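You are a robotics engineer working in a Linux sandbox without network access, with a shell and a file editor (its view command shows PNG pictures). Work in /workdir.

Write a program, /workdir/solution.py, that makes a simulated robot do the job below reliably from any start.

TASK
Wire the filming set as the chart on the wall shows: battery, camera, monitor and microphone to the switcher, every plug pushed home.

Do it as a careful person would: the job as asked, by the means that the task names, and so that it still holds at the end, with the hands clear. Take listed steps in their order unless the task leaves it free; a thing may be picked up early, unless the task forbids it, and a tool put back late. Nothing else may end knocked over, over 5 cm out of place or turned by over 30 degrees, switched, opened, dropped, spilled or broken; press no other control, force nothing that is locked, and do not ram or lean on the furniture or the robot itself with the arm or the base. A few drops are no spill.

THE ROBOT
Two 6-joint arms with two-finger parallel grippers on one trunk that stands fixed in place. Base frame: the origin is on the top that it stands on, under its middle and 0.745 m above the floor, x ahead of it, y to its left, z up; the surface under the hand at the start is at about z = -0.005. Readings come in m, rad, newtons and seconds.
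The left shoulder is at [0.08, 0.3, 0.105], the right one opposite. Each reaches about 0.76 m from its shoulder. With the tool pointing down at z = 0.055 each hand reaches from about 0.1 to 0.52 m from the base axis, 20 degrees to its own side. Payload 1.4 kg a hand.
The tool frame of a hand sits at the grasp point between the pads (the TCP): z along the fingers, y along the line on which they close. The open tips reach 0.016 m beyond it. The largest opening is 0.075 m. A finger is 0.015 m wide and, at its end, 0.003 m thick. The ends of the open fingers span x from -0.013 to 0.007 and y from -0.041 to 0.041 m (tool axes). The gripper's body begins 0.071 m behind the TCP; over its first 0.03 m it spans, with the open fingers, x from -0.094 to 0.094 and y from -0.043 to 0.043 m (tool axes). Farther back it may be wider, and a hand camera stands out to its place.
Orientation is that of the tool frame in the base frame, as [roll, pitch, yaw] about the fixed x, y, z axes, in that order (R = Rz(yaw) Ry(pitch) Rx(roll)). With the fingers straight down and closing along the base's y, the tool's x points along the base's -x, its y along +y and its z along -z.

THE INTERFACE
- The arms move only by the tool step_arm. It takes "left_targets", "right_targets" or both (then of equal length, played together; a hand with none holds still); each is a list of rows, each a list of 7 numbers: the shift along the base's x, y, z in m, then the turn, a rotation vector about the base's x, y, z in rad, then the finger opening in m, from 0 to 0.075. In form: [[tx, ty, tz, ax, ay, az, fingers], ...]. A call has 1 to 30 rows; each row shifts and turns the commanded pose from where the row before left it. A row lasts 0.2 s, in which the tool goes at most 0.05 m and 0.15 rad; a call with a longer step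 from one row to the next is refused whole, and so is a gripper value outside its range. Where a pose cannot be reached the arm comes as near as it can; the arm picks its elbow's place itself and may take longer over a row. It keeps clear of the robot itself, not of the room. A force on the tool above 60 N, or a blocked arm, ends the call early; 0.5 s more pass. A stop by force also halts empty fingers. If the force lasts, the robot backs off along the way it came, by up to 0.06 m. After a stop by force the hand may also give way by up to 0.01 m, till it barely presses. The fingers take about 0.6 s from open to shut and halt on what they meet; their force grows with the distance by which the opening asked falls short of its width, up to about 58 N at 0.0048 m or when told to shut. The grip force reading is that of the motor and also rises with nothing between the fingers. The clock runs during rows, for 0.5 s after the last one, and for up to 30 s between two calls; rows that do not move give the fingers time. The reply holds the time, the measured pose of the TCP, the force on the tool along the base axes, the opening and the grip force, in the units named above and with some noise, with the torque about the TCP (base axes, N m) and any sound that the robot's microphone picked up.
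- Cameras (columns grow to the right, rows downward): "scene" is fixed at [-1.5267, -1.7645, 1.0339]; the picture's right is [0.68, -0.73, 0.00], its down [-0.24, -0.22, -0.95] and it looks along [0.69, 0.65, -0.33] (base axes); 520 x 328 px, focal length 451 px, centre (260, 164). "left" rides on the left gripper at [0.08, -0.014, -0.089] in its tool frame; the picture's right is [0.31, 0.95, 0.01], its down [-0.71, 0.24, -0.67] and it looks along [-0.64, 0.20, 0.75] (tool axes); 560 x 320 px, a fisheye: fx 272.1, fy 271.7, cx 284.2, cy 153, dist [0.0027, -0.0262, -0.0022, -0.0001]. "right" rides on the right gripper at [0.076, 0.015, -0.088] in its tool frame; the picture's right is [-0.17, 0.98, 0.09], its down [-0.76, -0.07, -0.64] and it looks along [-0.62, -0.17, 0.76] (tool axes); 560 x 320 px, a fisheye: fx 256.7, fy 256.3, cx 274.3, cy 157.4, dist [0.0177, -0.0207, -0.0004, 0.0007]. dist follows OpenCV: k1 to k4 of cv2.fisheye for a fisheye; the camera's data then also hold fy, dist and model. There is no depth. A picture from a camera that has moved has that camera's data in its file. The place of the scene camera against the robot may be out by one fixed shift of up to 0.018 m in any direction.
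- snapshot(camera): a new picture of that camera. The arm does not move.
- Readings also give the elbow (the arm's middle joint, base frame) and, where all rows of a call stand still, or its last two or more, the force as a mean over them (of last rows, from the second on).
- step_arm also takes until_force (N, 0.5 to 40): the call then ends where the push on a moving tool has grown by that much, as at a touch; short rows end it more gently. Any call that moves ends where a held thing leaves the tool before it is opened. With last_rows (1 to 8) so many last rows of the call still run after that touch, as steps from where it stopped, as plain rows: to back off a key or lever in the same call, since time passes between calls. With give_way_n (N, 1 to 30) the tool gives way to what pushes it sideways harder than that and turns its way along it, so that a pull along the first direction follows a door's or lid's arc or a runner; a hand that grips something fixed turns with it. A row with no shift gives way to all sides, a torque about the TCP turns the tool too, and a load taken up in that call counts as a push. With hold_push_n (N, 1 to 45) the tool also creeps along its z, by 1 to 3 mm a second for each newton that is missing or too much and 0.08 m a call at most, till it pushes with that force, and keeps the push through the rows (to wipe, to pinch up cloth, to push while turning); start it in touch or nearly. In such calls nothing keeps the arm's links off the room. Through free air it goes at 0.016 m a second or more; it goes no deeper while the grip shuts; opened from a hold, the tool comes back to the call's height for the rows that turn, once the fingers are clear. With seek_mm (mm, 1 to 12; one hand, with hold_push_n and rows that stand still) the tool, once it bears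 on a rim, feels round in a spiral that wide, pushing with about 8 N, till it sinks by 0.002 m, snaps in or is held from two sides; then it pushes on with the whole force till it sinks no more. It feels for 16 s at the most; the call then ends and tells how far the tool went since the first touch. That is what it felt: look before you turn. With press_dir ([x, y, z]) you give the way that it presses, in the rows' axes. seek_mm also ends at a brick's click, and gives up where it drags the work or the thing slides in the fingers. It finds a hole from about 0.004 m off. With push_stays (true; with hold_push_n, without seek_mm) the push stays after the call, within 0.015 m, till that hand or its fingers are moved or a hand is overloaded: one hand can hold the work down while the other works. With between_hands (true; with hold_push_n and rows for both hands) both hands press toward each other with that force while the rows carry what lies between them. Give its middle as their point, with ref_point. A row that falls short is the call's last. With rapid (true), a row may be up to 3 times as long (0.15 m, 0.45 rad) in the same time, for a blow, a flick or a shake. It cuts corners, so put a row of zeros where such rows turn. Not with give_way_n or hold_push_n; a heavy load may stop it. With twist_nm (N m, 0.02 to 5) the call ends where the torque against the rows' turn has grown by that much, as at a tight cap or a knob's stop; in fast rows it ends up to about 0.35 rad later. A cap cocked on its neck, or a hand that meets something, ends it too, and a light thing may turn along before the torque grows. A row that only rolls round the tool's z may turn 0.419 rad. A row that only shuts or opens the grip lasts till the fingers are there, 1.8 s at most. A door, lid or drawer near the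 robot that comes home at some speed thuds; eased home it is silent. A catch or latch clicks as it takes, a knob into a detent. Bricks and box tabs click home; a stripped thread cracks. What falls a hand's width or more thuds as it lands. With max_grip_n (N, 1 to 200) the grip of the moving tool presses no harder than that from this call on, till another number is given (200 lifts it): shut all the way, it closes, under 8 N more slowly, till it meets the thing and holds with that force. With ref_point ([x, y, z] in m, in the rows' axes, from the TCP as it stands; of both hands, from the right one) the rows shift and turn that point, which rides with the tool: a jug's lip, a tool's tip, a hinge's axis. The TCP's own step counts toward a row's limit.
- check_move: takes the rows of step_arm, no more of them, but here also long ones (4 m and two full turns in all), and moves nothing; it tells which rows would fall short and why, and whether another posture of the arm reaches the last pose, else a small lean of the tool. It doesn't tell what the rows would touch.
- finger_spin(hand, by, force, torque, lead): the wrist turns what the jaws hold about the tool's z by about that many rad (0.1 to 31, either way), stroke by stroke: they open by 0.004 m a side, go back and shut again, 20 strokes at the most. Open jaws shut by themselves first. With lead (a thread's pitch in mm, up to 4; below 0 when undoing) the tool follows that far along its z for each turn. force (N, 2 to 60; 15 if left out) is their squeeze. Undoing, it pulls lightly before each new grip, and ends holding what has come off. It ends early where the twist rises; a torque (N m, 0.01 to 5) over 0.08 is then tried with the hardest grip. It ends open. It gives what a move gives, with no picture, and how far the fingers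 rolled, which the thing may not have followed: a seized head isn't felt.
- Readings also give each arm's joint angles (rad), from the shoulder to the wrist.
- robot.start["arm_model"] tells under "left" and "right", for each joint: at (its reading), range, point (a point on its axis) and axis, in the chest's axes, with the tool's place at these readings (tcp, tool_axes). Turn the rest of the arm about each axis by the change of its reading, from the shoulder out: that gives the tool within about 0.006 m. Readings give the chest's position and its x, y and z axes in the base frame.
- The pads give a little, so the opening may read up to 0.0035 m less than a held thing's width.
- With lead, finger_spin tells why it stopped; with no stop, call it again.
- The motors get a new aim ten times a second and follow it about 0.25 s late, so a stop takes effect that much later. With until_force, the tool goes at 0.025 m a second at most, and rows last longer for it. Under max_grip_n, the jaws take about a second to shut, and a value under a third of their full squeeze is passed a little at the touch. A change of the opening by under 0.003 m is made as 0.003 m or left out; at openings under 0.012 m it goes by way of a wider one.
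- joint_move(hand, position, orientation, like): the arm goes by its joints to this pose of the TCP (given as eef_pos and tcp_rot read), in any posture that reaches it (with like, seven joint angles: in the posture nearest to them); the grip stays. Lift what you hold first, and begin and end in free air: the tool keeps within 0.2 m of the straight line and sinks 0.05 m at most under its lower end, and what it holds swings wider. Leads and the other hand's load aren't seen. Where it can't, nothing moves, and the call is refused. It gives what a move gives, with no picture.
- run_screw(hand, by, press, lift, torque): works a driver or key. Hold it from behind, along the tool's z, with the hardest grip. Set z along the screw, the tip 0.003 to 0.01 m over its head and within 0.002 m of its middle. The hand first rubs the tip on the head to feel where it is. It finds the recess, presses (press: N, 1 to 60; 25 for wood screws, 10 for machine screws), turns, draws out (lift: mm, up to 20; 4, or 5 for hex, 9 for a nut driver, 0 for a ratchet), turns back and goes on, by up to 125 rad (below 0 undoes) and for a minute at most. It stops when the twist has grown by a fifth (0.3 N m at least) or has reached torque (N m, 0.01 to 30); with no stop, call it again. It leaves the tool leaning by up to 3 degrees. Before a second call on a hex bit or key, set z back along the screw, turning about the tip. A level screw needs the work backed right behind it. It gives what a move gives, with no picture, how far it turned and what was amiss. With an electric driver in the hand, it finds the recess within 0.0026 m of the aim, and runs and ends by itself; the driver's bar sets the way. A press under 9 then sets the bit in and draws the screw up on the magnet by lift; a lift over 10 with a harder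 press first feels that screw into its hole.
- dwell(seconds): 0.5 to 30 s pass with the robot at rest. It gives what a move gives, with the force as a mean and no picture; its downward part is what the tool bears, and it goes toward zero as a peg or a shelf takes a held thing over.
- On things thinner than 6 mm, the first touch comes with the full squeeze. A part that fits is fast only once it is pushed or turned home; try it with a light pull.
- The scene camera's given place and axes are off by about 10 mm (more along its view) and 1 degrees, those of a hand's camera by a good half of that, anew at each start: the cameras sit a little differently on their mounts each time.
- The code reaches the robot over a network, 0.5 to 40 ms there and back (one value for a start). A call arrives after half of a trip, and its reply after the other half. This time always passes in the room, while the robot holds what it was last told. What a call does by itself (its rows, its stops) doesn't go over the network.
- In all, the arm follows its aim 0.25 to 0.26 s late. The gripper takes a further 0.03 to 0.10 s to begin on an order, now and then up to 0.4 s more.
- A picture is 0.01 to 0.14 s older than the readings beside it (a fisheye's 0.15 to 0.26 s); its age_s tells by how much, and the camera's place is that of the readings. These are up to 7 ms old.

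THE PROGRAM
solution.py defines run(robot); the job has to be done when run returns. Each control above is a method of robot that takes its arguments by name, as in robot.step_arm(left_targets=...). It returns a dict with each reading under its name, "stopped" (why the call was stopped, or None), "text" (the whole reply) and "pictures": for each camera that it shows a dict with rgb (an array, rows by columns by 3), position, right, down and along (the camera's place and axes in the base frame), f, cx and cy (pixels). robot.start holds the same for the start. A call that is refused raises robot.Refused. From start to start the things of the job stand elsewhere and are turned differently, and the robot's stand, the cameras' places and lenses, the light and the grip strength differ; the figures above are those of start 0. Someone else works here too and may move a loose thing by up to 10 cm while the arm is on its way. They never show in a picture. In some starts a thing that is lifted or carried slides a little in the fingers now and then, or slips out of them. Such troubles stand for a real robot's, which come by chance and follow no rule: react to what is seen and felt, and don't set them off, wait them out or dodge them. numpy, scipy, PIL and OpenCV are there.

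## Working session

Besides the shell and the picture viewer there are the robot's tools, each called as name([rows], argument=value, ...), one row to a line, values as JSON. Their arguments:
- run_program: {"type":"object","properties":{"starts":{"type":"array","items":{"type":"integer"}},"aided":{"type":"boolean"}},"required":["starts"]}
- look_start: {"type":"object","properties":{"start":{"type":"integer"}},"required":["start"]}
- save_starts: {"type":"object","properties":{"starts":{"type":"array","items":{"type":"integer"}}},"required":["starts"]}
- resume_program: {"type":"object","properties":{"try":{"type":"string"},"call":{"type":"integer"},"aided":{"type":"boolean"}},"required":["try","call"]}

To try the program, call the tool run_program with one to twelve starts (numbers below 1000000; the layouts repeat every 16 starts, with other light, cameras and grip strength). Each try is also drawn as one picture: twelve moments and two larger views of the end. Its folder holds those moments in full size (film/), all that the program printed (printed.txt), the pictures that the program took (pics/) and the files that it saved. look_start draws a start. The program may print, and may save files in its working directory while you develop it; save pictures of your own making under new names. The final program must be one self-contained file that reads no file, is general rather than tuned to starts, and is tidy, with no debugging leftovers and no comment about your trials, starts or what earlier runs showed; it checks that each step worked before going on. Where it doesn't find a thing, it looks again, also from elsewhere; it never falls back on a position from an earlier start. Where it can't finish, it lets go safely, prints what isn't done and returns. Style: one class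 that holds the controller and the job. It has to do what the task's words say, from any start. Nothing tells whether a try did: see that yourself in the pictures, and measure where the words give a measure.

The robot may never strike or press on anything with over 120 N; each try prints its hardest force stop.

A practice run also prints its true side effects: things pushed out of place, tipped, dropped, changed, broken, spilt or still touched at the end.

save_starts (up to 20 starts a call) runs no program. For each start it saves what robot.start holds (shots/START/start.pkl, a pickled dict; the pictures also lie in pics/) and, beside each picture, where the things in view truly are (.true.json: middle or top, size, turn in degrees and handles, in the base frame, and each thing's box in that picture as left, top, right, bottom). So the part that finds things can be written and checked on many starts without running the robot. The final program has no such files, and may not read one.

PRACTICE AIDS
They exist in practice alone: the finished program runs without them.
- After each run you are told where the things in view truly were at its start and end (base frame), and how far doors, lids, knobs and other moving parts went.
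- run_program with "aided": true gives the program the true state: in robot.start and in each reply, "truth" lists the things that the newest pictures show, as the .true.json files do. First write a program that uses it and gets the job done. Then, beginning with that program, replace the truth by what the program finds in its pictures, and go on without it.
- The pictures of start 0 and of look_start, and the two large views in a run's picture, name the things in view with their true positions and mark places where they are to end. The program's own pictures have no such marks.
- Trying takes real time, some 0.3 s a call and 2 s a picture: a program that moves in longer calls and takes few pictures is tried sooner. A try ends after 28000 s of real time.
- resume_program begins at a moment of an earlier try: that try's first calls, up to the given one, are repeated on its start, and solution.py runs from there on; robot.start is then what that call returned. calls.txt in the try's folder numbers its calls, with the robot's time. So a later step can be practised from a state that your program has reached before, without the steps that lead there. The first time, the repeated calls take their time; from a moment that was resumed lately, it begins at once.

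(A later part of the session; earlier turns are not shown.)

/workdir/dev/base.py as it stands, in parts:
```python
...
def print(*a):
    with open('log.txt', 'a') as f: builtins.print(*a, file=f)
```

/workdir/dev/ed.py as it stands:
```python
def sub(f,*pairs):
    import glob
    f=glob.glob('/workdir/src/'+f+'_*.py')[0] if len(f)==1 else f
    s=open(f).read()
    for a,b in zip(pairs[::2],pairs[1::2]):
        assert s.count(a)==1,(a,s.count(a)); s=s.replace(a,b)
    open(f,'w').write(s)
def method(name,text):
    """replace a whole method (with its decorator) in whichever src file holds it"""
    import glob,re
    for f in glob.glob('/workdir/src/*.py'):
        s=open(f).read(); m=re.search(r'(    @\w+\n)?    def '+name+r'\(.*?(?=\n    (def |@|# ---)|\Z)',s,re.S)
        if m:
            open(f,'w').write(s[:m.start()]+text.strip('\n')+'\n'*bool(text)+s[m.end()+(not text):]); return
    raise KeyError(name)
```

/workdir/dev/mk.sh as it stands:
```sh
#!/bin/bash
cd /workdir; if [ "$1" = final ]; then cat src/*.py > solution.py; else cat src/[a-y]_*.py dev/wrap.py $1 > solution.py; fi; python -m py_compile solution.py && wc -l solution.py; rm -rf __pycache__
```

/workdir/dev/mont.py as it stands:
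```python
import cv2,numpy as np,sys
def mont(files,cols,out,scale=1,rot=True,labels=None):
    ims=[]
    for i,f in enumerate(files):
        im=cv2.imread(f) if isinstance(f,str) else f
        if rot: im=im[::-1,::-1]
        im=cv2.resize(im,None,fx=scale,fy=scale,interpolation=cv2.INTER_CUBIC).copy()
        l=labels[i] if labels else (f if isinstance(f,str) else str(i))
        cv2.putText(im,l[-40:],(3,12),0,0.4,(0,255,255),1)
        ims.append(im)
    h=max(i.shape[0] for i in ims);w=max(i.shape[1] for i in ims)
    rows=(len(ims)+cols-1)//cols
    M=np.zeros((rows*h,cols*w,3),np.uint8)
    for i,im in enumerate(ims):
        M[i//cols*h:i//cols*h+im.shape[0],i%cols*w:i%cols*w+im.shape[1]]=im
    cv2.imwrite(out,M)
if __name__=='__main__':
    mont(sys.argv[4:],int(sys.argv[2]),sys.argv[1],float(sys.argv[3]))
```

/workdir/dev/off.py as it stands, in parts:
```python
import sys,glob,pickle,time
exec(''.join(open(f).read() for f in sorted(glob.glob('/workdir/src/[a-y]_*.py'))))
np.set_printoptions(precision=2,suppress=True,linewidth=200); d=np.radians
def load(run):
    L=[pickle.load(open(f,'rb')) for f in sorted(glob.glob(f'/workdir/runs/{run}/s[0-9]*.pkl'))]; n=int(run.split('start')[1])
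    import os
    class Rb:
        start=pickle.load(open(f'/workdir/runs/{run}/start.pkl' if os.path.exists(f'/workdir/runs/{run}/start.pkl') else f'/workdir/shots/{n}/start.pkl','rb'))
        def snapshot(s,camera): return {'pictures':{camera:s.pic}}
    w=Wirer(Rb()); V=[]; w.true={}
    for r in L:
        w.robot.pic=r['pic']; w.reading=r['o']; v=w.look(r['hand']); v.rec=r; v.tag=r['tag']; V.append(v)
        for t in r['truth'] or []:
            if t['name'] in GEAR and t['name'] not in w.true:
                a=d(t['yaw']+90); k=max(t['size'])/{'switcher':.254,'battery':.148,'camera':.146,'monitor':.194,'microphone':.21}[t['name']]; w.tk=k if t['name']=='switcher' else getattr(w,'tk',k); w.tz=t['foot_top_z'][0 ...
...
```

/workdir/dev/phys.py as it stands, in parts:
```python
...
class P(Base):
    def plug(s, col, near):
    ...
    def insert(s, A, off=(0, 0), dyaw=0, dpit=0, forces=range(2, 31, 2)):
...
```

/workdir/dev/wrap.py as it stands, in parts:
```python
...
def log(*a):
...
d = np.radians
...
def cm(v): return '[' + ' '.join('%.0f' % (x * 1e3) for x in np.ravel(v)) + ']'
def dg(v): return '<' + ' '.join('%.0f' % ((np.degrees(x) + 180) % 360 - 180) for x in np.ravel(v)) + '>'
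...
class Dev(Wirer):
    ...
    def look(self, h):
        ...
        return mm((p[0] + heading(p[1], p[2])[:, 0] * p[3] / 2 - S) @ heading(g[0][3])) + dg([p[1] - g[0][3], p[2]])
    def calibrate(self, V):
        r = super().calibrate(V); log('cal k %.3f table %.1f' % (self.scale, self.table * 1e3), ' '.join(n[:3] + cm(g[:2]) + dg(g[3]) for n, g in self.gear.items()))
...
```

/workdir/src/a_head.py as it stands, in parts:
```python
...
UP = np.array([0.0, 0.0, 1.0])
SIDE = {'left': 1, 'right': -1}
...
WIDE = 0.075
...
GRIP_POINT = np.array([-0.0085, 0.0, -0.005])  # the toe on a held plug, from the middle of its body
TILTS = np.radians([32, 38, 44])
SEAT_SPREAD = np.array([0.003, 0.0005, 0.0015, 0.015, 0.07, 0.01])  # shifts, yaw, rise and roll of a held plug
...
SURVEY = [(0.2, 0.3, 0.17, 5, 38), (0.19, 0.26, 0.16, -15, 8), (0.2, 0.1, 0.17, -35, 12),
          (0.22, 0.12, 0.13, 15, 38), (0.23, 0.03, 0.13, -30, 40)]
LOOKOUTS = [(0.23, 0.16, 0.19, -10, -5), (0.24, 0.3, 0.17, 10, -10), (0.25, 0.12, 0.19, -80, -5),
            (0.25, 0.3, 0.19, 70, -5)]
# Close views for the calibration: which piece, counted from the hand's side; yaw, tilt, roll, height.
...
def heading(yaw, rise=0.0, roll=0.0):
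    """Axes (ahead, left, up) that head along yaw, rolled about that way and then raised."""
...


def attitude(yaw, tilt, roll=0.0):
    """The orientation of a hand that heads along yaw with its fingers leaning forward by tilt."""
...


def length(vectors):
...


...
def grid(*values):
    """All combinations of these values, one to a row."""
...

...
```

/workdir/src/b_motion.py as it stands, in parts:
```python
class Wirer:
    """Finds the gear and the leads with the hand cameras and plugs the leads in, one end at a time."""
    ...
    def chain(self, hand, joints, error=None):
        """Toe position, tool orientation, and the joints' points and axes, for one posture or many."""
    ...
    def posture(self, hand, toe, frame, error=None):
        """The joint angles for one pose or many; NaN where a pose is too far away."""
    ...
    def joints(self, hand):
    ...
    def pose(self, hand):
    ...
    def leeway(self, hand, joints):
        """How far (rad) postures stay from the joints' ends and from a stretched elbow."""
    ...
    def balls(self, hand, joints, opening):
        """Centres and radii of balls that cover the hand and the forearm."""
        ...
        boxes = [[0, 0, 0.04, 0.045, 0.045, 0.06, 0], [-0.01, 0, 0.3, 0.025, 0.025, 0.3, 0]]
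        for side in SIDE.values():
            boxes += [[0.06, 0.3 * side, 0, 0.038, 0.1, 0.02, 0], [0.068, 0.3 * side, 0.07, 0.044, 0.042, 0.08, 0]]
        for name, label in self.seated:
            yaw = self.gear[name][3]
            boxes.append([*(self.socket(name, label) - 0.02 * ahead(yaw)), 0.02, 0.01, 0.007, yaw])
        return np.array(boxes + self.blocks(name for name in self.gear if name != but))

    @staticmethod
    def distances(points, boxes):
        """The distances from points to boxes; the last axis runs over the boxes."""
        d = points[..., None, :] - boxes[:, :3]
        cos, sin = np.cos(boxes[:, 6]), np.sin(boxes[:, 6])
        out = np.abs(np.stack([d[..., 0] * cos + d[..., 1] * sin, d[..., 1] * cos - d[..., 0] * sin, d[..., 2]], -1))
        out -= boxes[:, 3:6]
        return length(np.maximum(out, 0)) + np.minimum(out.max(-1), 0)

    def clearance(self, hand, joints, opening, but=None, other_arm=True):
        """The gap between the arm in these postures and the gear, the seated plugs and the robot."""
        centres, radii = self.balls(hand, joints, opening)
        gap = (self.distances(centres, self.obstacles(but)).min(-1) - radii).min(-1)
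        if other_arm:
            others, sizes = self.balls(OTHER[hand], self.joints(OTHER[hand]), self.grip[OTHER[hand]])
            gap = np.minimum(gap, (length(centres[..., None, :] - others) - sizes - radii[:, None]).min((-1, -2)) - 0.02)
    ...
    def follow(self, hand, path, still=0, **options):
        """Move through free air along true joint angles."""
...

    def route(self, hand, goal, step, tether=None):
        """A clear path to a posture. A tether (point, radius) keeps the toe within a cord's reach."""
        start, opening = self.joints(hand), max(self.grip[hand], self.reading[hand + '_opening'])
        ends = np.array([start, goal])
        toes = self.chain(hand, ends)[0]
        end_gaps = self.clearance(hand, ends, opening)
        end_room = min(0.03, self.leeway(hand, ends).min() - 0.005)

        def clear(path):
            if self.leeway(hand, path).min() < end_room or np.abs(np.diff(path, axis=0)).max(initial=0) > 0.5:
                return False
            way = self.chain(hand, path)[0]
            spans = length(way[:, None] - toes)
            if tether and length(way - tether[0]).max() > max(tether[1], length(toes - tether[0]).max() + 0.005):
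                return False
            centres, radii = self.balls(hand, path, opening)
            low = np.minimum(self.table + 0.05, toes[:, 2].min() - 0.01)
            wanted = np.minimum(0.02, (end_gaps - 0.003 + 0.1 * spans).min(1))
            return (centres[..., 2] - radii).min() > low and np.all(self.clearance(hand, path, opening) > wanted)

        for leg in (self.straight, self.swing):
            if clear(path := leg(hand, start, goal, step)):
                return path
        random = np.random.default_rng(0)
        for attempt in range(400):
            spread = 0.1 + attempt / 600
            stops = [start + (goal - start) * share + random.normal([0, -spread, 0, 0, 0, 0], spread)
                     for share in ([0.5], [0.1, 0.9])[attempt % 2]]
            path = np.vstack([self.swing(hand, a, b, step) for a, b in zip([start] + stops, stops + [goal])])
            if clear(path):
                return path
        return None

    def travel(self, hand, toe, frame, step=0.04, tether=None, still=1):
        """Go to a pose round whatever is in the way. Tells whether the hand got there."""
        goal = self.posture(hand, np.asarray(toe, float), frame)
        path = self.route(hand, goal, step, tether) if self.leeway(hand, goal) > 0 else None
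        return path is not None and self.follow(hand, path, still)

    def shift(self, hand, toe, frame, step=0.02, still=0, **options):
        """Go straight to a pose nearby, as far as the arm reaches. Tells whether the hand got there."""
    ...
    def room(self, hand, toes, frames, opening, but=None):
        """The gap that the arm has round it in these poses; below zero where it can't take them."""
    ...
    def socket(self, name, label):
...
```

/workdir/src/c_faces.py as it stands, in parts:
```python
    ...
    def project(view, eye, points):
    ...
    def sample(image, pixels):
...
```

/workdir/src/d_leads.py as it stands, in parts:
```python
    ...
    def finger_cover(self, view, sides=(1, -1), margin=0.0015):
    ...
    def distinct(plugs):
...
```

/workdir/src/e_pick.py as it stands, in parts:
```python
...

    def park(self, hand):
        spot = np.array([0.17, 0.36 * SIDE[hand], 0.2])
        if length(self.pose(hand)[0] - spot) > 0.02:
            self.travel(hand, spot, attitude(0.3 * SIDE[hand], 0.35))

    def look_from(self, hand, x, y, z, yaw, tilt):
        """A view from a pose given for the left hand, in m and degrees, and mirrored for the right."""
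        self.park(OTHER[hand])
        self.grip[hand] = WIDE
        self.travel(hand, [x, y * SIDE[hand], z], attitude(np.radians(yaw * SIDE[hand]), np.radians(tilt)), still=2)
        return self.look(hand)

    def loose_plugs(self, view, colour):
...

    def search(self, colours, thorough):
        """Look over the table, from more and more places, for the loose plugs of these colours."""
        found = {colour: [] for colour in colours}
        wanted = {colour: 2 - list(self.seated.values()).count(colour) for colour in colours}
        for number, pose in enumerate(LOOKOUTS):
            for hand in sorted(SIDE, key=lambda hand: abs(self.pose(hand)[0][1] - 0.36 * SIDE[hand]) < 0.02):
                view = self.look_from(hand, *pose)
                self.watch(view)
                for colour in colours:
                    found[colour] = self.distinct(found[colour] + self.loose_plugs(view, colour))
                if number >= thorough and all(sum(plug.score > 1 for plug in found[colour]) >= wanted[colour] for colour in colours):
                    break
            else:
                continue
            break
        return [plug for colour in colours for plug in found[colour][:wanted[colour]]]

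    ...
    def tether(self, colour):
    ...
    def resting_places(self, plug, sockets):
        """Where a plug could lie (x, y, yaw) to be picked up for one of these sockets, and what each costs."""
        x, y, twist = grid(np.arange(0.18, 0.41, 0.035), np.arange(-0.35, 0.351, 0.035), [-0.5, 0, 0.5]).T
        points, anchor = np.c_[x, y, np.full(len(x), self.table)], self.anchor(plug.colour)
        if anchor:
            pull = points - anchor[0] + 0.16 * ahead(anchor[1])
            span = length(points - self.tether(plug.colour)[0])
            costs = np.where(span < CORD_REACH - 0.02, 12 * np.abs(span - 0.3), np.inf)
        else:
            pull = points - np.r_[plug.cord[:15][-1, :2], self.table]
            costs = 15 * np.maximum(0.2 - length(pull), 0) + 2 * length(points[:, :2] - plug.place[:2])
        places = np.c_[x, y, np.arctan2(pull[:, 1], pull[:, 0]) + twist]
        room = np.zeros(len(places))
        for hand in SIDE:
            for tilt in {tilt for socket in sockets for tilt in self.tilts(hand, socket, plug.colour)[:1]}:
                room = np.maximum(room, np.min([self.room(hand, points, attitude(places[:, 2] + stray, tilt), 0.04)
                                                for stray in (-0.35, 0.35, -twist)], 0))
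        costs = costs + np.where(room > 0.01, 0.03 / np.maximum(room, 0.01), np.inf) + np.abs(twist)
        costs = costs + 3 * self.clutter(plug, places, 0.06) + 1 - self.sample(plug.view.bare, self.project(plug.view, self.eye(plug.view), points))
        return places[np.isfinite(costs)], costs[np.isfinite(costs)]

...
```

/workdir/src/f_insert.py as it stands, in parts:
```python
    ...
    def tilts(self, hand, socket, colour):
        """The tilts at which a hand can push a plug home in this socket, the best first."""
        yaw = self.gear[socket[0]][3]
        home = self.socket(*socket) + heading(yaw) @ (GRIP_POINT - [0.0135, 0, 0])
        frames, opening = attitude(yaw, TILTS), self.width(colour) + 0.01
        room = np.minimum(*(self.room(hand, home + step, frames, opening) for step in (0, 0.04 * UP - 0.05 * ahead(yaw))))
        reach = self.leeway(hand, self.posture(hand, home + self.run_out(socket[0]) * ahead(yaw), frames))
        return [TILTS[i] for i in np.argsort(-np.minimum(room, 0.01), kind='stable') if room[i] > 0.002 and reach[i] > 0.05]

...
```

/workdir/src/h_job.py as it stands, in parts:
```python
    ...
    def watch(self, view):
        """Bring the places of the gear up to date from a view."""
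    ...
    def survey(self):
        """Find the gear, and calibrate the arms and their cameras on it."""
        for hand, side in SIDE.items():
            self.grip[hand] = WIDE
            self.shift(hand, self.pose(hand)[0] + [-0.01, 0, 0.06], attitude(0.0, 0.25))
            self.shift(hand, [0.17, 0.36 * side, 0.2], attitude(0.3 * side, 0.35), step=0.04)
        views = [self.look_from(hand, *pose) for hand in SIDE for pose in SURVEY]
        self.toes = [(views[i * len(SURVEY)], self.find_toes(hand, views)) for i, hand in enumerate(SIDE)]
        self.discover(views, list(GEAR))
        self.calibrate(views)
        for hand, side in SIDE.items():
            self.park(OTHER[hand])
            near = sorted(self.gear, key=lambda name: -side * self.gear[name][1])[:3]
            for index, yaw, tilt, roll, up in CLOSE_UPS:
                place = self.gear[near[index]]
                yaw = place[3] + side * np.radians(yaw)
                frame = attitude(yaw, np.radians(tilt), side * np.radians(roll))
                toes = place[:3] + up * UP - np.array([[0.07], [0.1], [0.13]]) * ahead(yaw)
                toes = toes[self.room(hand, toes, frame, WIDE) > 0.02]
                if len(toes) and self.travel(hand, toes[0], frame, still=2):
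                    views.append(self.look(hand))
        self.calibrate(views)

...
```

```bash
cd /workdir/runs; for n in 0 2 3; do echo == $n; cut -c1-260 017_start$n/log.txt; done; cat 017_start3/push.txt | head -60
```

```text
== 0
cal k 1.023 table -7.2 mic[312 -340]<-25> mon[370 -224]<-11> cam[450 189]<-7> swi[423 -8]<-11> bat[459 306]<25>
cal k 1.034 table -8.2 mic[313 -341]<-25> mon[372 -225]<-11> cam[452 191]<-7> swi[425 -7]<-11> bat[459 308]<26>
 search #29 w[208 -302]<-102>0.82 w[359 548]<-145>0.67 b[431 208]<79>0.94 b[319 -222]<-89>0.88
DO call 55 #29 t74 left blue [319 -222] <-89> way <0 44 0>  ('switcher', 'OUT') cost 1.1
  take False  None
  ==> -
 search #38 w[210 -298]<-104>0.79 b[320 -219]<-89>0.90
DO call 65 #38 t85 left blue [320 -219] <-89> way <0 44 0>  ('switcher', 'IN 2') cost 1.2
  take False  None
  ==> -
 search #47 w[209 -301]<-106>0.71 w[308 -240]<97>0.62 b[320 -219]<-89>0.89
DO call 75 #47 t89 left white [209 -301] <-106> way <0 44 0>  ('switcher', '12 V') cost 1.7
  take False  None
  ==> -
 search #55 w[209 -297]<-108>0.66 w[308 -241]<97>0.63 b[320 -220]<-88>0.89
DO call 83 #55 t89 left blue [320 -220] <-88> way <0 44 0>  ('camera', 'VIDEO') cost 1.8
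  take False  None
  ==> -
 search #64 w[308 -241]<97>0.61 b[320 -219]<-88>0.89
DO call 93 #64 t97 left blue [320 -219] <-88> way <0 44 0>  ('switcher', 'OUT') cost 1.1
  take False  None
  ==> -
 search #73 w[307 -241]<95>0.62 b[320 -220]<-88>0.89
DO call 103 #73 t100 left blue [320 -220] <-88> way <0 44 0>  ('switcher', 'IN 2') cost 1.3
  take False  None
  ==> -
END seated 0 calls 105 pics 74 t 104 real 166
== 2
cal k 0.989 table -4.9 mon[411 -224]<-1> cam[392 201]<7> mic[359 -369]<-7> swi[402 1]<2> bat[378 376]<-17>
cal k 0.984 table -6.4 mon[411 -223]<-1> cam[391 200]<7> mic[359 -366]<-7> swi[403 0]<2> bat[377 375]<-16>
 search #31 w[388 -141]<-94>0.99 w[242 236]<145>0.95 b[297 -134]<-95>1.02 b[297 277]<120>0.94
DO call 58 #31 t73 left blue [297 -134] <-95> way <0 44 0>  ('switcher', 'OUT') cost 0.8
  take False  None
  ==> -
 search #40 w[386 -144]<-87>0.90 b[297 -135]<-93>1.02
DO call 68 #40 t88 left blue [297 -135] <-93> way <0 44 0>  ('switcher', 'IN 2') cost 0.9
  take False  None
  ==> -
 search #49 w[387 -147]<-88>0.90 b[297 -135]<-93>1.02
DO call 78 #49 t92 left blue [297 -135] <-93> way <0 44 0>  ('camera', 'VIDEO') cost 1.3
  take False  None
  ==> -
 search #58 w[386 -146]<-87>0.89 b[297 -135]<-94>1.02
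DO call 88 #58 t96 left blue [297 -135] <-94> way <0 44 0>  ('switcher', 'OUT') cost 0.8
  take False  None
  ==> -
 search #67 w[388 -144]<-89>0.91 b[297 -135]<-93>1.02
DO call 98 #67 t100 left blue [297 -135] <-93> way <0 44 0>  ('switcher', 'IN 2') cost 0.9
  take False  None
  ==> -
 search #76 w[386 -144]<-89>0.90 b[297 -135]<-92>1.02
DO call 108 #76 t104 right blue [297 -135] <-92> way <-180 32 0>  to [250 -210]<-113> cost 2.5
  take False [2.3 -45.8 36.1] None
  ==> -
END seated 0 calls 116 pics 77 t 116 real 161
== 3
cal k 1.012 table -8.1 mon[433 -182]<4> mic[399 -361]<8> bat[345 411]<-14> cam[410 239]<2> swi[376 38]<5>
cal k 1.010 table -8.3 mon[432 -180]<4> mic[401 -359]<8> bat[342 409]<-14> cam[407 239]<2> swi[374 39]<6>
 search #32 w[313 147]<114>1.05 w[310 -285]<-94>1.03 r[260 396]<91>1.10 r[262 -35]<-90>0.93 b[362 253]<99>1.04 b[395 -184]<-76>0.99
DO call 61 #32 t77 left red [262 -35] <-90> way <0 44 0>  ('switcher', 'OUT') cost 0.7
  take True [-0.3 -0.7 0.9] shut[18.9] <0 44 0>[29]
    ! 101 snap None ['push', 'push', 'press', 'press']
    #34 q0.66[2.4 0.6 -0.3]<-0 1> sight14[0.0 0.6 0.9] #35 q0.68[2.6 0.5 -0.3]<-1 1> 
   push [-3.8 -0.0 0.2] true[-2.6 1.3 4.3]<1 0> SNAP ['20[58.3 6.4 -1.4][7.9 0.1 -0.1]<0 -1>F[-13 -1 -4]']
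  ==> SEATED
 search #40 r[261 370]<86>1.07
DO call 109 #40 t146 left red [261 370] <86> way <-180 3 0>  to [250 280]<93> cost 2.6
  take True [0.6 -0.7 2.7] shut[19.4] <-180 3 0>[38]
  ==> -
 search #42 r[250 280]<68>1.05
DO call 123 #42 t165 right red [250 280] <68> way <0 44 0>  ('monitor', 'VIDEO') cost 1.8
  take True [-0.5 1.0 0.5] shut[19.4] <0 44 0>[29]
    ! 161 None stopped in row 4 (right hand): the arm was blocked; the commanded pose is now the measured ['push', 'push', 'press', 'press']
    #43 q0.64[-2.6 -0.4 2.1]<0 -5> sight4[0.0 -2.1 1.4] #44 q0.62[-2.9 -0.4 2.2]<0 -4> 
   push [-5.2 0.0 -0.7] true[-1.4 -2.9 -1.3]<0 1>  ['30[-3.9 -0.7 -7.1][-6.4 -2.1 -9.6]<1 -2>F[0 -0 -1]']
    ! 182 snap None ['push', 'push', 'press', 'press']
    #45 q0.61[-2.3 -0.6 2.1]<0 -5> sight4[-0.0 -1.9 0.2] #46 q0.60[-2.9 -0.5 2.3]<0 -4> 
   push [-4.3 0.1 -0.1] true[-1.4 -1.5 0.7]<1 1> SNAP ['20[9.0 0.1 2.8][7.8 -0.1 0.3]<1 0>F[-14 1 -3]']
  ==> SEATED
 search #55 w[314 147]<114>1.01 w[362 -319]<-77>0.63 b[362 253]<95>1.06
DO call 193 #55 t244 right white [314 147] <114> way <-9 44 0>  ('switcher', '12 V') cost 1.1
  take True [-0.2 -0.6 -0.5] shut[12.1] <0 44 0>[31]
    ! 225 snap None ['push', 'push', 'press', 'press']
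    #56 q0.50[-3.8 -0.0 1.2]<-0 1> sight13[0.0 -2.0 1.0] #57 q0.56[-2.6 -0.2 1.2]<0 -1> 
   push [-3.2 0.1 1.0] true[-1.6 0.7 0.7]<1 1> SNAP ['18[21.8 -2.2 1.1][7.8 -0.1 0.3]<4 0>F[-20 1 1]']
  ==> SEATED
 search #66 w[385 -100]<-71>0.75
DO call 236 #66 t294 left white [385 -100] <-71> way <9 44 0>  ('battery', '12 V') cost 4.6
  take False  None
  ==> -
 search #75 w[385 -100]<-74>0.78
DO call 248 #75 t309 right white [385 -100] <-74> way <-180 3 0>  to [215 -105]<-99> cost 4.6
  take False  None
  ==> -
 search #84 
 search #92 
 search #100 
 search #108 
END seated 3 calls 282 pics 108 t 317 real 543
('switcher', 'OUT')
  102
  [-3.8 -0.0 0.2] true[-2.6 1.3 4.3]<1 0>
  2[0.5 0.2 0.6][0.8 -0.5 3.9]<1 -1>F[-3 -0 1]
  4[1.7 0.6 0.4][0.8 -0.5 3.9]<1 -1>F[-4 1 0]
  6[3.2 0.9 0.9][1.8 -0.6 3.9]<1 -1>F[-5 1 -1]
  8[4.1 1.3 0.6][2.4 0.3 3.9]<0 -1>F[-7 -0 0]
  10[6.1 1.8 1.1][3.4 0.2 3.9]<0 -1>F[-10 -1 1]
  10[8.0 1.4 0.8][3.4 0.2 3.9]<0 -1>F[-11 -1 1]
  12[10.2 1.4 1.0][4.4 0.1 3.9]<0 -1>F[-10 -0 -0]
  12[13.0 -0.6 0.9][3.8 -0.9 3.9]<-1 -1>F[-9 -1 -2]
  12[15.6 -0.9 0.4][4.4 -0.0 4.3]<-2 0>F[-9 -1 -2]
  12[17.1 -1.2 0.7][3.4 0.1 3.3]<-2 0>F[-9 -2 -1]
  14[23.5 -2.1 0.5][3.9 0.4 3.3]<-2 0>F[-9 -2 -3]
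  14[28.8 -3.6 -1.2][4.4 0.3 0.3]<-3 0>F[-7 -1 -7]
  14[34.2 -4.4 -0.9][3.8 -0.2 1.3]<-5 0>F[-8 -2 -7]
  14[38.9 -3.8 -0.8][4.5 0.6 2.3]<-6 0>F[-9 -3 -6]
  14[43.0 -3.4 -1.5][4.2 -0.3 0.3]<-6 0>F[-8 -3 -5]
  14[45.1 -2.8 -1.9][4.2 -0.3 -0.1]<-6 -1>F[-13 -1 -3]
  14[45.7 -2.0 -1.9][4.2 -0.3 -0.1]<-6 -1>F[-14 -2 1]
  16[47.5 -1.3 -1.7][5.4 0.4 -0.1]<-6 -1>F[-14 -1 -1]
  18[51.5 1.8 -1.5][6.3 -0.5 -0.1]<-4 -1>F[-12 -0 -4]
  18[52.3 2.8 -1.5][6.3 -0.5 -0.1]<-4 -1>F[-17 -1 2]
  20[58.3 6.4 -1.4][7.9 0.1 -0.1]<0 -1>F[-13 -1 -4]
  0[55.9 4.8 -3.2][8.4 0.1 -0.1]<1 -1>F[-0 1 -2]
('monitor', 'VIDEO')
  162
  [-5.2 0.0 -0.7] true[-1.4 -2.9 -1.3]<0 1>
  2[-2.7 -1.0 -2.5][0.6 -3.0 -3.7]<0 0>F[-5 -1 0]
  4[-2.3 -1.4 -1.2][0.6 -3.0 -2.7]<0 0>F[-1 0 -0]
  6[-2.0 -1.5 -0.8][0.6 -3.0 -2.3]<0 1>F[-4 -0 -1]
  8[-1.5 -1.2 -0.3][0.6 -3.0 -2.3]<0 1>F[-10 -1 1]
  10[-1.0 -1.3 -0.3][0.6 -3.0 -2.7]<0 0>F[-9 1 0]
  12[3.3 -1.6 2.9][0.5 -2.0 0.7]<-1 1>F[-12 -0 1]
  12[3.3 -1.9 0.5][0.5 -2.0 -1.7]<-1 0>F[-17 -0 8]
  14[3.6 -1.8 0.8][0.5 -2.0 -1.7]<-1 0>F[-18 -0 4]
  16[4.7 -0.6 0.9][-0.4 -2.5 -2.7]<1 0>F[-16 0 1]
  18[5.0 -0.7 0.3][-0.4 -2.5 -2.7]<1 0>F[-24 -0 5]
  20[5.2 -0.9 -0.7][-0.4 -2.5 -4.7]<1 0>F[-18 0 1]
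  22[5.5 -1.0 -0.5][-0.4 -2.5 -4.7]<1 0>F[-21 1 0]
  24[5.9 -0.9 0.4][-0.4 -2.5 -4.7]<1 0>F[-17 2 -4]
  26[6.1 -0.6 0.2][-0.4 -2.5 -4.7]<1 0>F[-27 -1 4]
  28[6.8 -0.9 0.8][-0.4 -2.5 -5.1]<1 -1>F[-28 1 1]
  30[-3.9 -0.7 -7.1][-6.4 -2.1 -9.6]<1 -2>F[0 -0 -1]
  0[2.4 0.2 -2.8][-0.4 -1.5 -5.1]<1 -1>F[-2 -1 -1]
('monitor', 'VIDEO')
  183
  [-4.3 0.1 -0.1] true[-1.4 -1.5 0.7]<1 1>
  2[-0.3 0.0 0.1][1.7 -0.7 0.3]<1 0>F[-4 -1 1]
  4[-0.1 0.0 0.5][1.7 -0.7 0.3]<1 0>F[-3 -0 -0]
  6[0.4 0.3 0.7][1.7 -0.7 0.3]<1 0>F[-4 -1 -1]
  8[0.9 0.1 1.1][1.7 -0.7 0.3]<1 0>F[-8 -0 -0]
  10[1.8 -0.1 1.4][2.8 0.2 0.3]<1 0>F[-10 0 4]
  12[2.9 0.0 1.7][3.8 0.2 0.3]<1 0>F[-11 0 2]
  14[4.6 0.2 2.0][4.8 0.5 0.3]<2 0>F[-11 0 -0]
  16[5.0 0.3 2.3][4.8 0.1 0.3]<1 0>F[-13 -1 0]
  18[5.5 0.1 2.4][4.8 0.5 0.3]<2 0>F[-19 -0 4]
  20[9.0 0.1 2.8][7.8 -0.1 0.3]<1 0>F[-14 1 -3]
  0[5.8 0.3 0.3][7.8 -0.1 0.3]<1 0>F[3 1 -2]
('switcher', '12 V')
```

```bash
cd /workdir/dev; cat > show.py <<'E'
import sys,pickle,numpy as np; sys.path.insert(0,'/workdir/dev')
from mont import mont
import glob
run=sys.argv[1]; idx=list(eval(sys.argv[2])); sc=float(sys.argv[3]); cols=int(sys.argv[4]); crop=eval(sys.argv[5]) if len(sys.argv)>5 else (0,320,0,560)
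L=[pickle.load(open(f'/workdir/runs/{run}/s{i:03d}.pkl','rb')) for i in idx]
mont([(255*(r['pic']['rgb'][crop[0]:crop[1],crop[2]:crop[3],::-1]/255.)**0.75).astype(np.uint8) for r in L],cols,'/workdir/view/a.png',sc,labels=[f"{i} {r['hand'][0]} {r['tag']}" for i,r in zip(idx,L)])
E
cat >> off.py <<'E'

def at(run,i):
    """the Wirer and the view as they were at picture i of a run"""
    r=pickle.load(open(f'/workdir/runs/{run}/s{i:03d}.pkl','rb'))
    class Rb:
        start=pickle.load(open(f'/workdir/runs/{run}/start.pkl','rb'))
        def snapshot(s,camera): return {'pictures':{camera:r['pic']}}
    w=Wirer(Rb()); w.__dict__.update(r['state']); w.reading=r['o']; v=w.look(r['hand']); v.rec=r; return w,v
def moves(run,a,b):
    w,_=at(run,len(glob.glob(f'/workdir/runs/{run}/s[0-9]*.pkl'))-1); M=pickle.load(open(f'/workdir/runs/{run}/moves.pkl','rb'))
    for k,o in M:
        if a<=o['t']<=b:
            h='left' if 'left_targets' in k else 'right'; w.reading=o; p,R=w.pose(h); q=w.joints(h)
            print('%.0f'%o['t'],h[0],len(k[h+'_targets']),np.round(p*1e3,1),np.round(np.degrees(q)),'cl %.0f'%(1e3*w.clearance(h,q,o[h+'_opening'])),np.round(o[h+'_wrist_force']),'op %.1f'%(o[h+'_opening']*1e3),str(o['stopped'] or '')[:60])
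E
python - <<'E'
from off import *
moves('017_start0',66,104); print(); moves('017_start2',72,116)
E
python show.py 017_start0 "[21,22,23,24,25,26,27,28,29]" 1 3
```

```text
69 r 15 [314.4 -90.9  60.6] [ 29. -18. 141.  13.  21.   7.] cl 42 [ 0.  1. -0.] op 75.0 
71 r 9 [ 296.4 -210.6   82. ] [  9. -36. 142.  37.  10.  30.] cl 36 [-2.  0. -0.] op 75.0 
74 r 10 [ 313.  -177.1   74.7] [ 48.   4. 112.  72. -45.  89.] cl 43 [-1. -1. -1.] op 75.0 
85 l 18 [407.7 -74.   58.5] [-45.  34.  78.  34.  -8.  20.] cl -14 [-2. 11.  8.] op 38.2 
89 l 7 [407.6 -74.2  58.4] [-45.  35.  78.  34.  -8.  20.] cl -15 [-2. 11.  9.] op 38.2 
97 l 7 [407.6 -74.2  58.4] [-45.  35.  78.  34.  -8.  20.] cl -15 [-2.  9.  9.] op 38.2 
100 l 7 [407.6 -74.2  58.4] [-45.  35.  78.  34.  -8.  20.] cl -15 [-1.  9.  9.] op 38.2 
104 l 7 [407.6 -74.2  58.4] [-45.  35.  78.  34.  -8.  20.] cl -15 [-1.  9.  8.] op 38.2 

73 r 8 [ 290.5 -389.8   78.2] [-12. -30. 138.  41.  -1. -40.] cl 36 [-0. -1.  1.] op 75.0 
88 l 26 [ 300.4 -123.9   42.8] [-53.  25.  96.  22. -27.  34.] cl 64 [-0.  1. -0.] op 37.1 
92 l 3 [ 296.2 -125.3   41.9] [-53.  25.  97.  21. -26.  30.] cl 67 [0. 0. 0.] op 37.1 
96 l 3 [ 297.3 -127.6   43.8] [-54.  25.  97.  21. -26.  30.] cl 68 [ 0.  0. -0.] op 37.1 
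100 l 3 [ 298.  -126.6   44.7] [-53.  25.  97.  22. -27.  32.] cl 67 [-1.  1. -1.] op 37.1 
104 l 3 [ 297.5 -127.    43.3] [-54.  25.  97.  21. -26.  31.] cl 67 [ 1. -1.  1.] op 37.1 
110 r 12 [ 296.  -187.3   33.9] [ 25.  -6. 128.  47.  17. -61.] cl 1 [  4. -30.  -3.] op 36.6 
110 r 4 [ 295.3 -183.2   29.5] [ 26.  -6. 128.  46.  17. -60.] cl 0 [  3. -31.  -1.] op 36.6 
111 r 4 [ 295.3 -183.3   29.6] [ 26.  -6. 128.  46.  17. -60.] cl 0 [  3. -31.  -2.] op 36.6 
112 r 4 [ 295.3 -183.3   29.6] [ 26.  -6. 128.  46.  17. -60.] cl 0 [  4. -30.  -1.] op 36.6 
113 r 23 [ 295.3 -183.3   29.6] [ 26.  -6. 128.  46.  17. -60.] cl 0 [  4. -31.  -2.] op 36.6 
114 r 2 [ 297.  -183.3   29.4] [ 26.  -6. 128.  45.  16. -60.] cl 0 [  5. -30.  -2.] op 47.9 
116 r 5 [ 299.8 -202.3   72. ] [ 24.  -8. 120.  58.  13. -64.] cl -2 [  4. -31. -14.] op 48.3 
```

View /workdir/view/a.png

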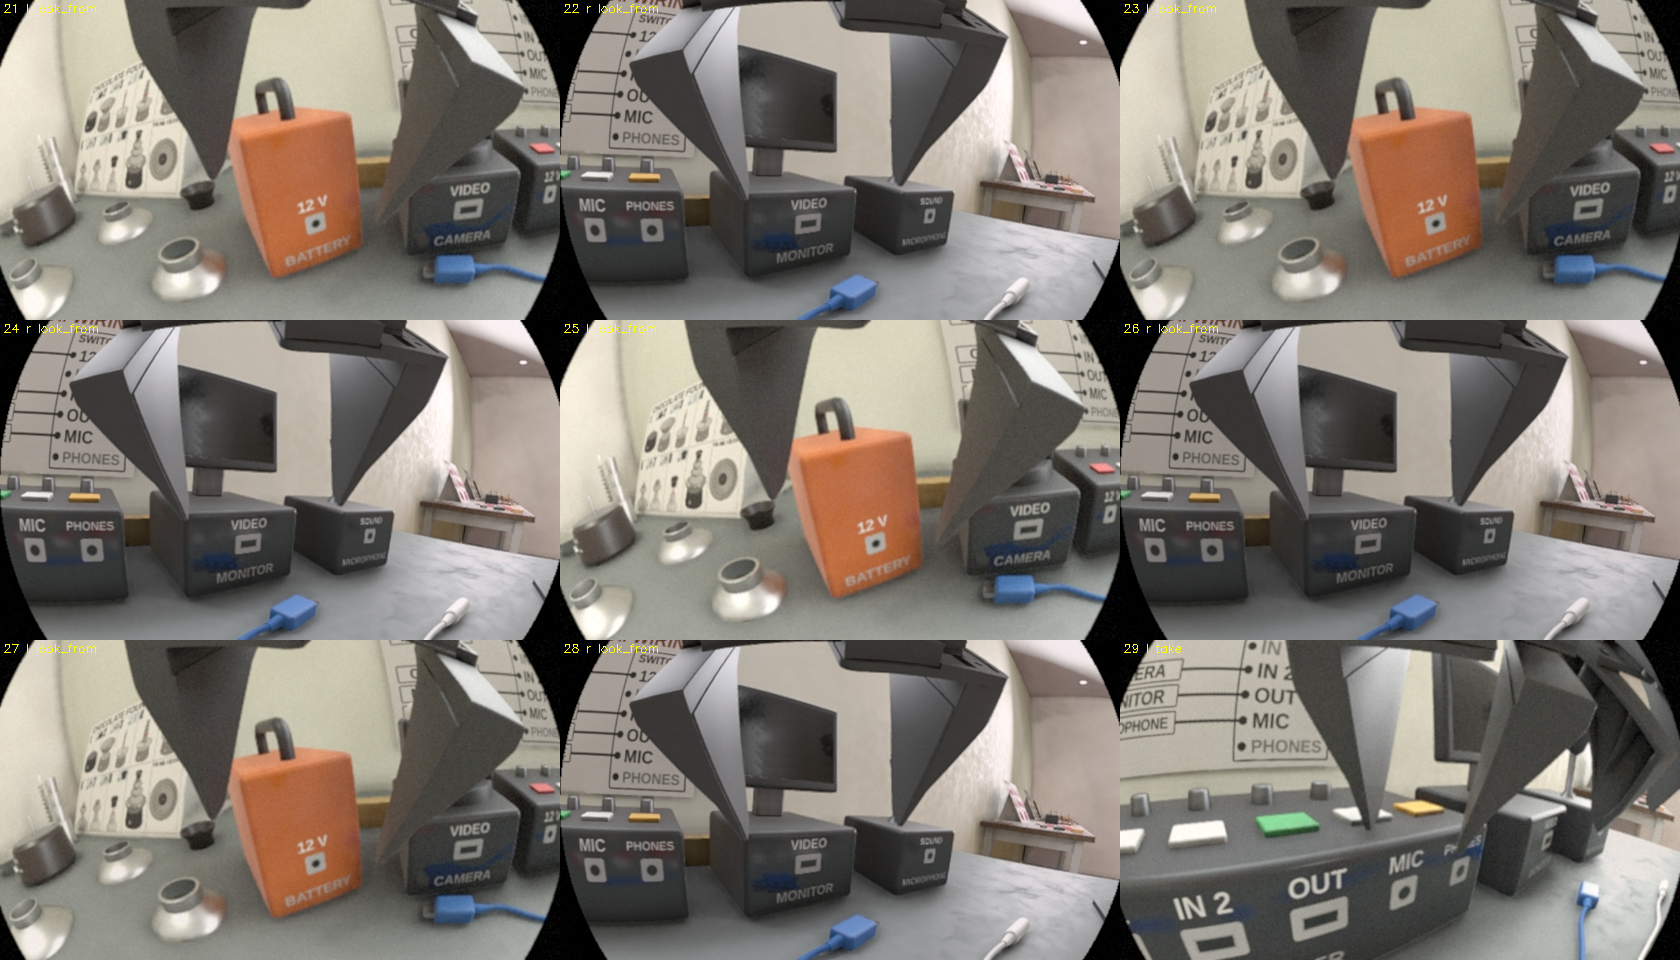

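```bash
cd /workdir/dev; cat > t13.py <<'E'
from off import *
W=[]
for n in (0,2,3):
    w,vl=at(f'017_start{n}',0); _,vr=at(f'017_start{n}',5); W.append((w,dict(left=vl,right=vr)))
cells=grid(np.arange(.06,.5,.02),np.arange(-.44,.47,.02),[0]); wt=np.where((cells[:,0]>.14)&(abs(cells[:,1])<.38),1,.3)
C=[]
M=[{h:cv2.erode(((~w.finger_cover(v))&(v.rgb.max(2)>12)).astype(np.float32),np.ones((21,21)),borderValue=0) for h,v in V.items()} for w,V in W]
for x,y,z,yaw,tilt in grid([.18,.22,.26,.3],[.04,.1,.16,.22,.28,.34],[.12,.14,.16,.18],[-90,-60,-30,-15,0,15,30,60,90],[-10,-5,0,8]):
    w=W[0][0]; q=w.posture('left',np.array([x,y,z]),attitude(d(yaw),d(tilt)))
    if w.leeway('left',q)<.13 or w.clearance('left',q,.075,other_arm=False)<.04: continue
    c,r=w.balls('left',q,.075)
    if (c[:,0]+r)[c[:,2]-r<.23].max()>.33: continue
    cov=[]
    for (w,V),m in zip(W,M):
        s=0
        for h,v in V.items():
            R=attitude(d(yaw*SIDE[h]),d(tilt)); o,A=w.mounts[h]; e=(np.array([x,y*SIDE[h],z])+R@o,R@A); rg=length(cells-e[0])
            s=s+((w.sample(m[h],w.project(v,e,cells))>.9)&(rg<.42)&(e[0][2]/rg>.45))
        cov.append(s)
    C.append(((x,y,z,yaw,tilt),np.array(cov)))
have=0*C[0][1]
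for i in range(5):
    p,c=max(C,key=lambda t:((1-.2**(have+t[1]))*wt).sum()); have=have+c; print(np.array(p),((have>0)*wt).sum()/wt.sum()/3)
w=W[0][0]
for p in ([.17,.36,.2,17,20],[.18,.34,.2,0,25],[.16,.38,.22,35,35],[.15,.36,.24,30,40]): q=w.posture('left',np.array(p[:3]),attitude(d(p[3]),d(p[4]))); print(p,np.degrees(q),w.leeway('left',q))
w,v=at('017_start3',31)
for s in (('switcher','OUT'),('monitor','VIDEO'),('microphone','SOUND')):
    yaw=w.gear[s[0]][3]; home=w.socket(*s)+heading(yaw)@(GRIP_POINT-[.0135,0,0]); print(s,w.room('right',home,attitude(yaw,d([26,32,38,44])),.03)*1e3)
for s in (('battery','12 V'),('camera','VIDEO')):
    yaw=w.gear[s[0]][3]; home=w.socket(*s)+heading(yaw)@(GRIP_POINT-[.0135,0,0]); print(s,w.room('left',home,attitude(yaw,d([26,32,38,44])),.03)*1e3)
E
OMP_NUM_THREADS=1 python t13.py
```

```text
[  0.22   0.1    0.12 -15.     0.  ] 0.6847049483990474
[  0.22   0.16   0.12 -60.     0.  ] 0.8856399400194056
[ 0.22  0.1   0.12 15.   -5.  ] 0.9491047014201288
[  0.22   0.34   0.12 -60.     8.  ] 0.9841227838052395
[ 0.22  0.16  0.12 15.   -5.  ] 0.9997353797300875
[0.17, 0.36, 0.2, 17, 20] [ 30.06 -34.01 106.04  88.45  -4.43  12.29] -0.007747070505706333
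[0.18, 0.34, 0.2, 0, 25] [ 24.01 -37.66 108.    86.58  -9.9   21.99] 0.024846212060073203
[0.16, 0.38, 0.22, 35, 35] [ 42.06 -44.86 107.64  82.42  -4.04   5.8 ] 0.0974149429786928
[0.15, 0.36, 0.24, 30, 40] [ 42.68 -49.31 103.91  86.09  -8.11   9.78] 0.033359545419444636
('switcher', 'OUT') [-0.31  4.78  9.33 11.57]
('monitor', 'VIDEO') [ 3.89  6.55  9.33 11.57]
('microphone', 'SOUND') [-2.85  6.55  9.33 11.57]
('battery', '12 V') [-11.99  -6.41   2.55  11.49]
('camera', 'VIDEO') [-5.21 -3.73  2.83 11.5 ]
```

```bash
cd /workdir/dev; python - <<'E'
from ed import *
sub('a',"TILTS = np.radians([32, 38, 44])","TILTS = np.radians([37, 43, 32])",
"""LOOKOUTS = [(0.23, 0.16, 0.19, -10, -5), (0.24, 0.3, 0.17, 10, -10), (0.25, 0.12, 0.19, -80, -5),
            (0.25, 0.3, 0.19, 70, -5)]""","""LOOKOUTS = [(0.22, 0.1, 0.12, -15, 0), (0.22, 0.16, 0.12, -60, 0), (0.22, 0.2, 0.12, 20, -5),
            (0.22, 0.34, 0.12, -60, 8), (0.24, 0.34, 0.12, 65, 0)]
PARKED = (0.16, 0.38, 0.22, 35, 35)""")
method('route','''
    def route(self, hand, goal, step, tether=None):
        """A clear path to a posture, high above the leads. A tether (point, radius) keeps it within a cord's reach."""
        start, opening = self.joints(hand), max(self.grip[hand], self.reading[hand + '_opening'])
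        ends = np.array([start, goal])
        toes, frames, _, _ = self.chain(hand, ends)
        end_gaps = self.clearance(hand, ends, opening)
        end_room = min(0.03, self.leeway(hand, ends).min() - 0.005)
        if end_gaps[1] < -0.002 and self.clearance(hand, goal, self.grip[hand]) < -0.002:
            return None

        def clear(path):
            if self.leeway(hand, path).min() < end_room or np.abs(np.diff(path, axis=0)).max(initial=0) > 0.5:
                return False
            way = self.chain(hand, path)[0]
            if tether and length(way - tether[0]).max() > max(tether[1], length(toes - tether[0]).max() + 0.005):
                return False
            spans = length((way[:, None] - toes)[..., :2])
            centres, radii = self.balls(hand, path, opening)
            floor = np.minimum(self.table + 0.06, (toes[:, 2] - 0.02 + 0.3 * np.maximum(spans - 0.04, 0)).min(1))
            wanted = np.minimum(0.02, (end_gaps - 0.003 + 0.1 * spans).min(1))
            return np.all((centres[..., 2] - radii).min(1) > floor) and np.all(self.clearance(hand, path, opening) > wanted)

        lift = np.clip(self.table + 0.1 - toes[:, 2:], 0, 0.5 * length(toes[1, :2] - toes[0, :2]))
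        raised = self.posture(hand, toes + lift * (0.5 * UP - 0.6 * frames[..., 2]), frames)
        raised = np.where(self.leeway(hand, raised)[:, None] > end_room, raised, ends)
        random = np.random.default_rng(0)
        for attempt in range(400):
            spread, leg = 0.1 + attempt / 600, self.swing if attempt else self.straight
            stops = [start, raised[0], raised[1], goal]
            if attempt > 1:
                stops[1:3] = [start + (goal - start) * share + random.normal([0, -spread, 0, 0, 0, 0], spread)
                              for share in ([0.5], [0.1, 0.9])[attempt % 2]]
            if clear(path := np.vstack([leg(hand, a, b, step) for a, b in zip(stops, stops[1:])])):
                return path
        return None
''')
sub('b',"        return path is not None and self.follow(hand, path, still)","        return path is not None and self.follow(hand, path, still) and length(self.pose(hand)[0] - toe) < 0.025")
sub('e',"""        spot = np.array([0.17, 0.36 * SIDE[hand], 0.2])
        if length(self.pose(hand)[0] - spot) > 0.02:
            self.travel(hand, spot, attitude(0.3 * SIDE[hand], 0.35))

    def look_from(self, hand, x, y, z, yaw, tilt):
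        \"\"\"A view from a pose given for the left hand, in m and degrees, and mirrored for the right.\"\"\"
""","""        if not self.parked(hand):
            self.travel(hand, *self.mirrored(hand, *PARKED))

    def look_from(self, hand, pose):
""","""    def park(self, hand):""","""    @staticmethod
    def mirrored(hand, x, y, z, yaw, tilt):
        return np.array([x, y * SIDE[hand], z]), attitude(np.radians(yaw * SIDE[hand]), np.radians(tilt))

    def parked(self, hand):
        return length(self.pose(hand)[0] - self.mirrored(hand, *PARKED)[0]) < 0.03

    def park(self, hand):""",
"self.travel(hand, [x, y * SIDE[hand], z], attitude(np.radians(yaw * SIDE[hand]), np.radians(tilt)), still=2)","self.travel(hand, *self.mirrored(hand, *pose), still=2)")
method('search','''
    def search(self, colours, thorough):
        """Look over the table, from more and more places, for the loose plugs of these colours."""
        found = {colour: [] for colour in colours}
        wanted = {colour: 2 - list(self.seated.values()).count(colour) for colour in colours}
        first, second = sorted(SIDE, key=self.parked)
        for hand, pose in [(hand, pose) for hand, poses in ((first, LOOKOUTS[:3]), (second, LOOKOUTS), (first, LOOKOUTS[3:]))
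                           for pose in poses]:
            view = self.look_from(hand, pose)
            self.watch(view)
            for colour in colours:
                found[colour] = self.distinct(found[colour] + self.loose_plugs(view, colour))
            if not thorough and all(sum(plug.score > 1 for plug in found[colour]) >= wanted[colour] for colour in colours):
                break
        return [plug for colour in colours for plug in found[colour][:wanted[colour]] if plug.score > 0.8]
''')
sub('f',"np.minimum(room, 0.01)","np.minimum(room, 0.007)")
sub('h',"""        for hand, side in SIDE.items():
            self.grip[hand] = WIDE""","""        for hand in SIDE:
            self.grip[hand] = WIDE""","self.shift(hand, [0.17, 0.36 * side, 0.2], attitude(0.3 * side, 0.35), step=0.04)","self.shift(hand, *self.mirrored(hand, *SURVEY[0]), step=0.04)","self.look_from(hand, *pose)","self.look_from(hand, pose)")
sub('/workdir/dev/wrap.py',"    def calibrate(self, V):","""    def travel(self, h, toe, frame, *a, **k):
        p = self.pose(h)[0]; r = super().travel(h, toe, frame, *a, **k)
        if not r: log('    NO TRAVEL #%d' % self.n, h, cm(p), cm(toe), dg(self.posture(h, np.asarray(toe, float), frame)), 'at', cm(self.pose(h)[0]), traceback.extract_stack()[-2].name)
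        return r
    def calibrate(self, V):""")
E
./mk.sh; tail -25 ../runs/017_start3/push.txt
```

```text
1234 solution.py
  6[0.4 0.3 0.7][1.7 -0.7 0.3]<1 0>F[-4 -1 -1]
  8[0.9 0.1 1.1][1.7 -0.7 0.3]<1 0>F[-8 -0 -0]
  10[1.8 -0.1 1.4][2.8 0.2 0.3]<1 0>F[-10 0 4]
  12[2.9 0.0 1.7][3.8 0.2 0.3]<1 0>F[-11 0 2]
  14[4.6 0.2 2.0][4.8 0.5 0.3]<2 0>F[-11 0 -0]
  16[5.0 0.3 2.3][4.8 0.1 0.3]<1 0>F[-13 -1 0]
  18[5.5 0.1 2.4][4.8 0.5 0.3]<2 0>F[-19 -0 4]
  20[9.0 0.1 2.8][7.8 -0.1 0.3]<1 0>F[-14 1 -3]
  0[5.8 0.3 0.3][7.8 -0.1 0.3]<1 0>F[3 1 -2]
('switcher', '12 V')
  226
  [-3.2 0.1 1.0] true[-1.6 0.7 0.7]<1 1>
  2[0.2 -0.5 -0.1][0.3 0.5 -0.3]<1 1>F[-4 2 4]
  4[0.6 -0.9 -0.1][0.3 0.5 -0.3]<1 1>F[-6 -1 2]
  6[1.8 -1.5 -0.2][0.3 0.5 -0.3]<1 1>F[-9 -1 2]
  8[2.7 -2.4 0.1][0.2 -0.5 -0.3]<1 1>F[-11 1 5]
  10[8.7 -0.8 0.2][1.6 0.1 -0.3]<2 1>F[-10 -1 1]
  10[13.5 -0.1 0.5][1.9 -0.1 -0.3]<3 1>F[-12 -0 2]
  10[14.2 -0.7 0.3][2.9 0.3 0.7]<4 1>F[-14 -1 3]
  12[15.2 -1.2 0.5][2.9 0.3 0.7]<4 1>F[-15 -1 2]
  14[16.2 -1.6 0.6][2.9 0.3 0.7]<4 1>F[-16 2 6]
  16[18.8 -2.1 0.8][4.9 0.1 0.3]<4 0>F[-20 1 3]
  16[19.0 -2.2 0.9][4.9 0.1 0.3]<4 0>F[-20 -0 4]
  18[21.8 -2.2 1.1][7.8 -0.1 0.3]<4 0>F[-20 1 1]
  0[16.5 0.9 0.4][7.9 -0.5 0.3]<3 0>F[-3 2 4]
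```

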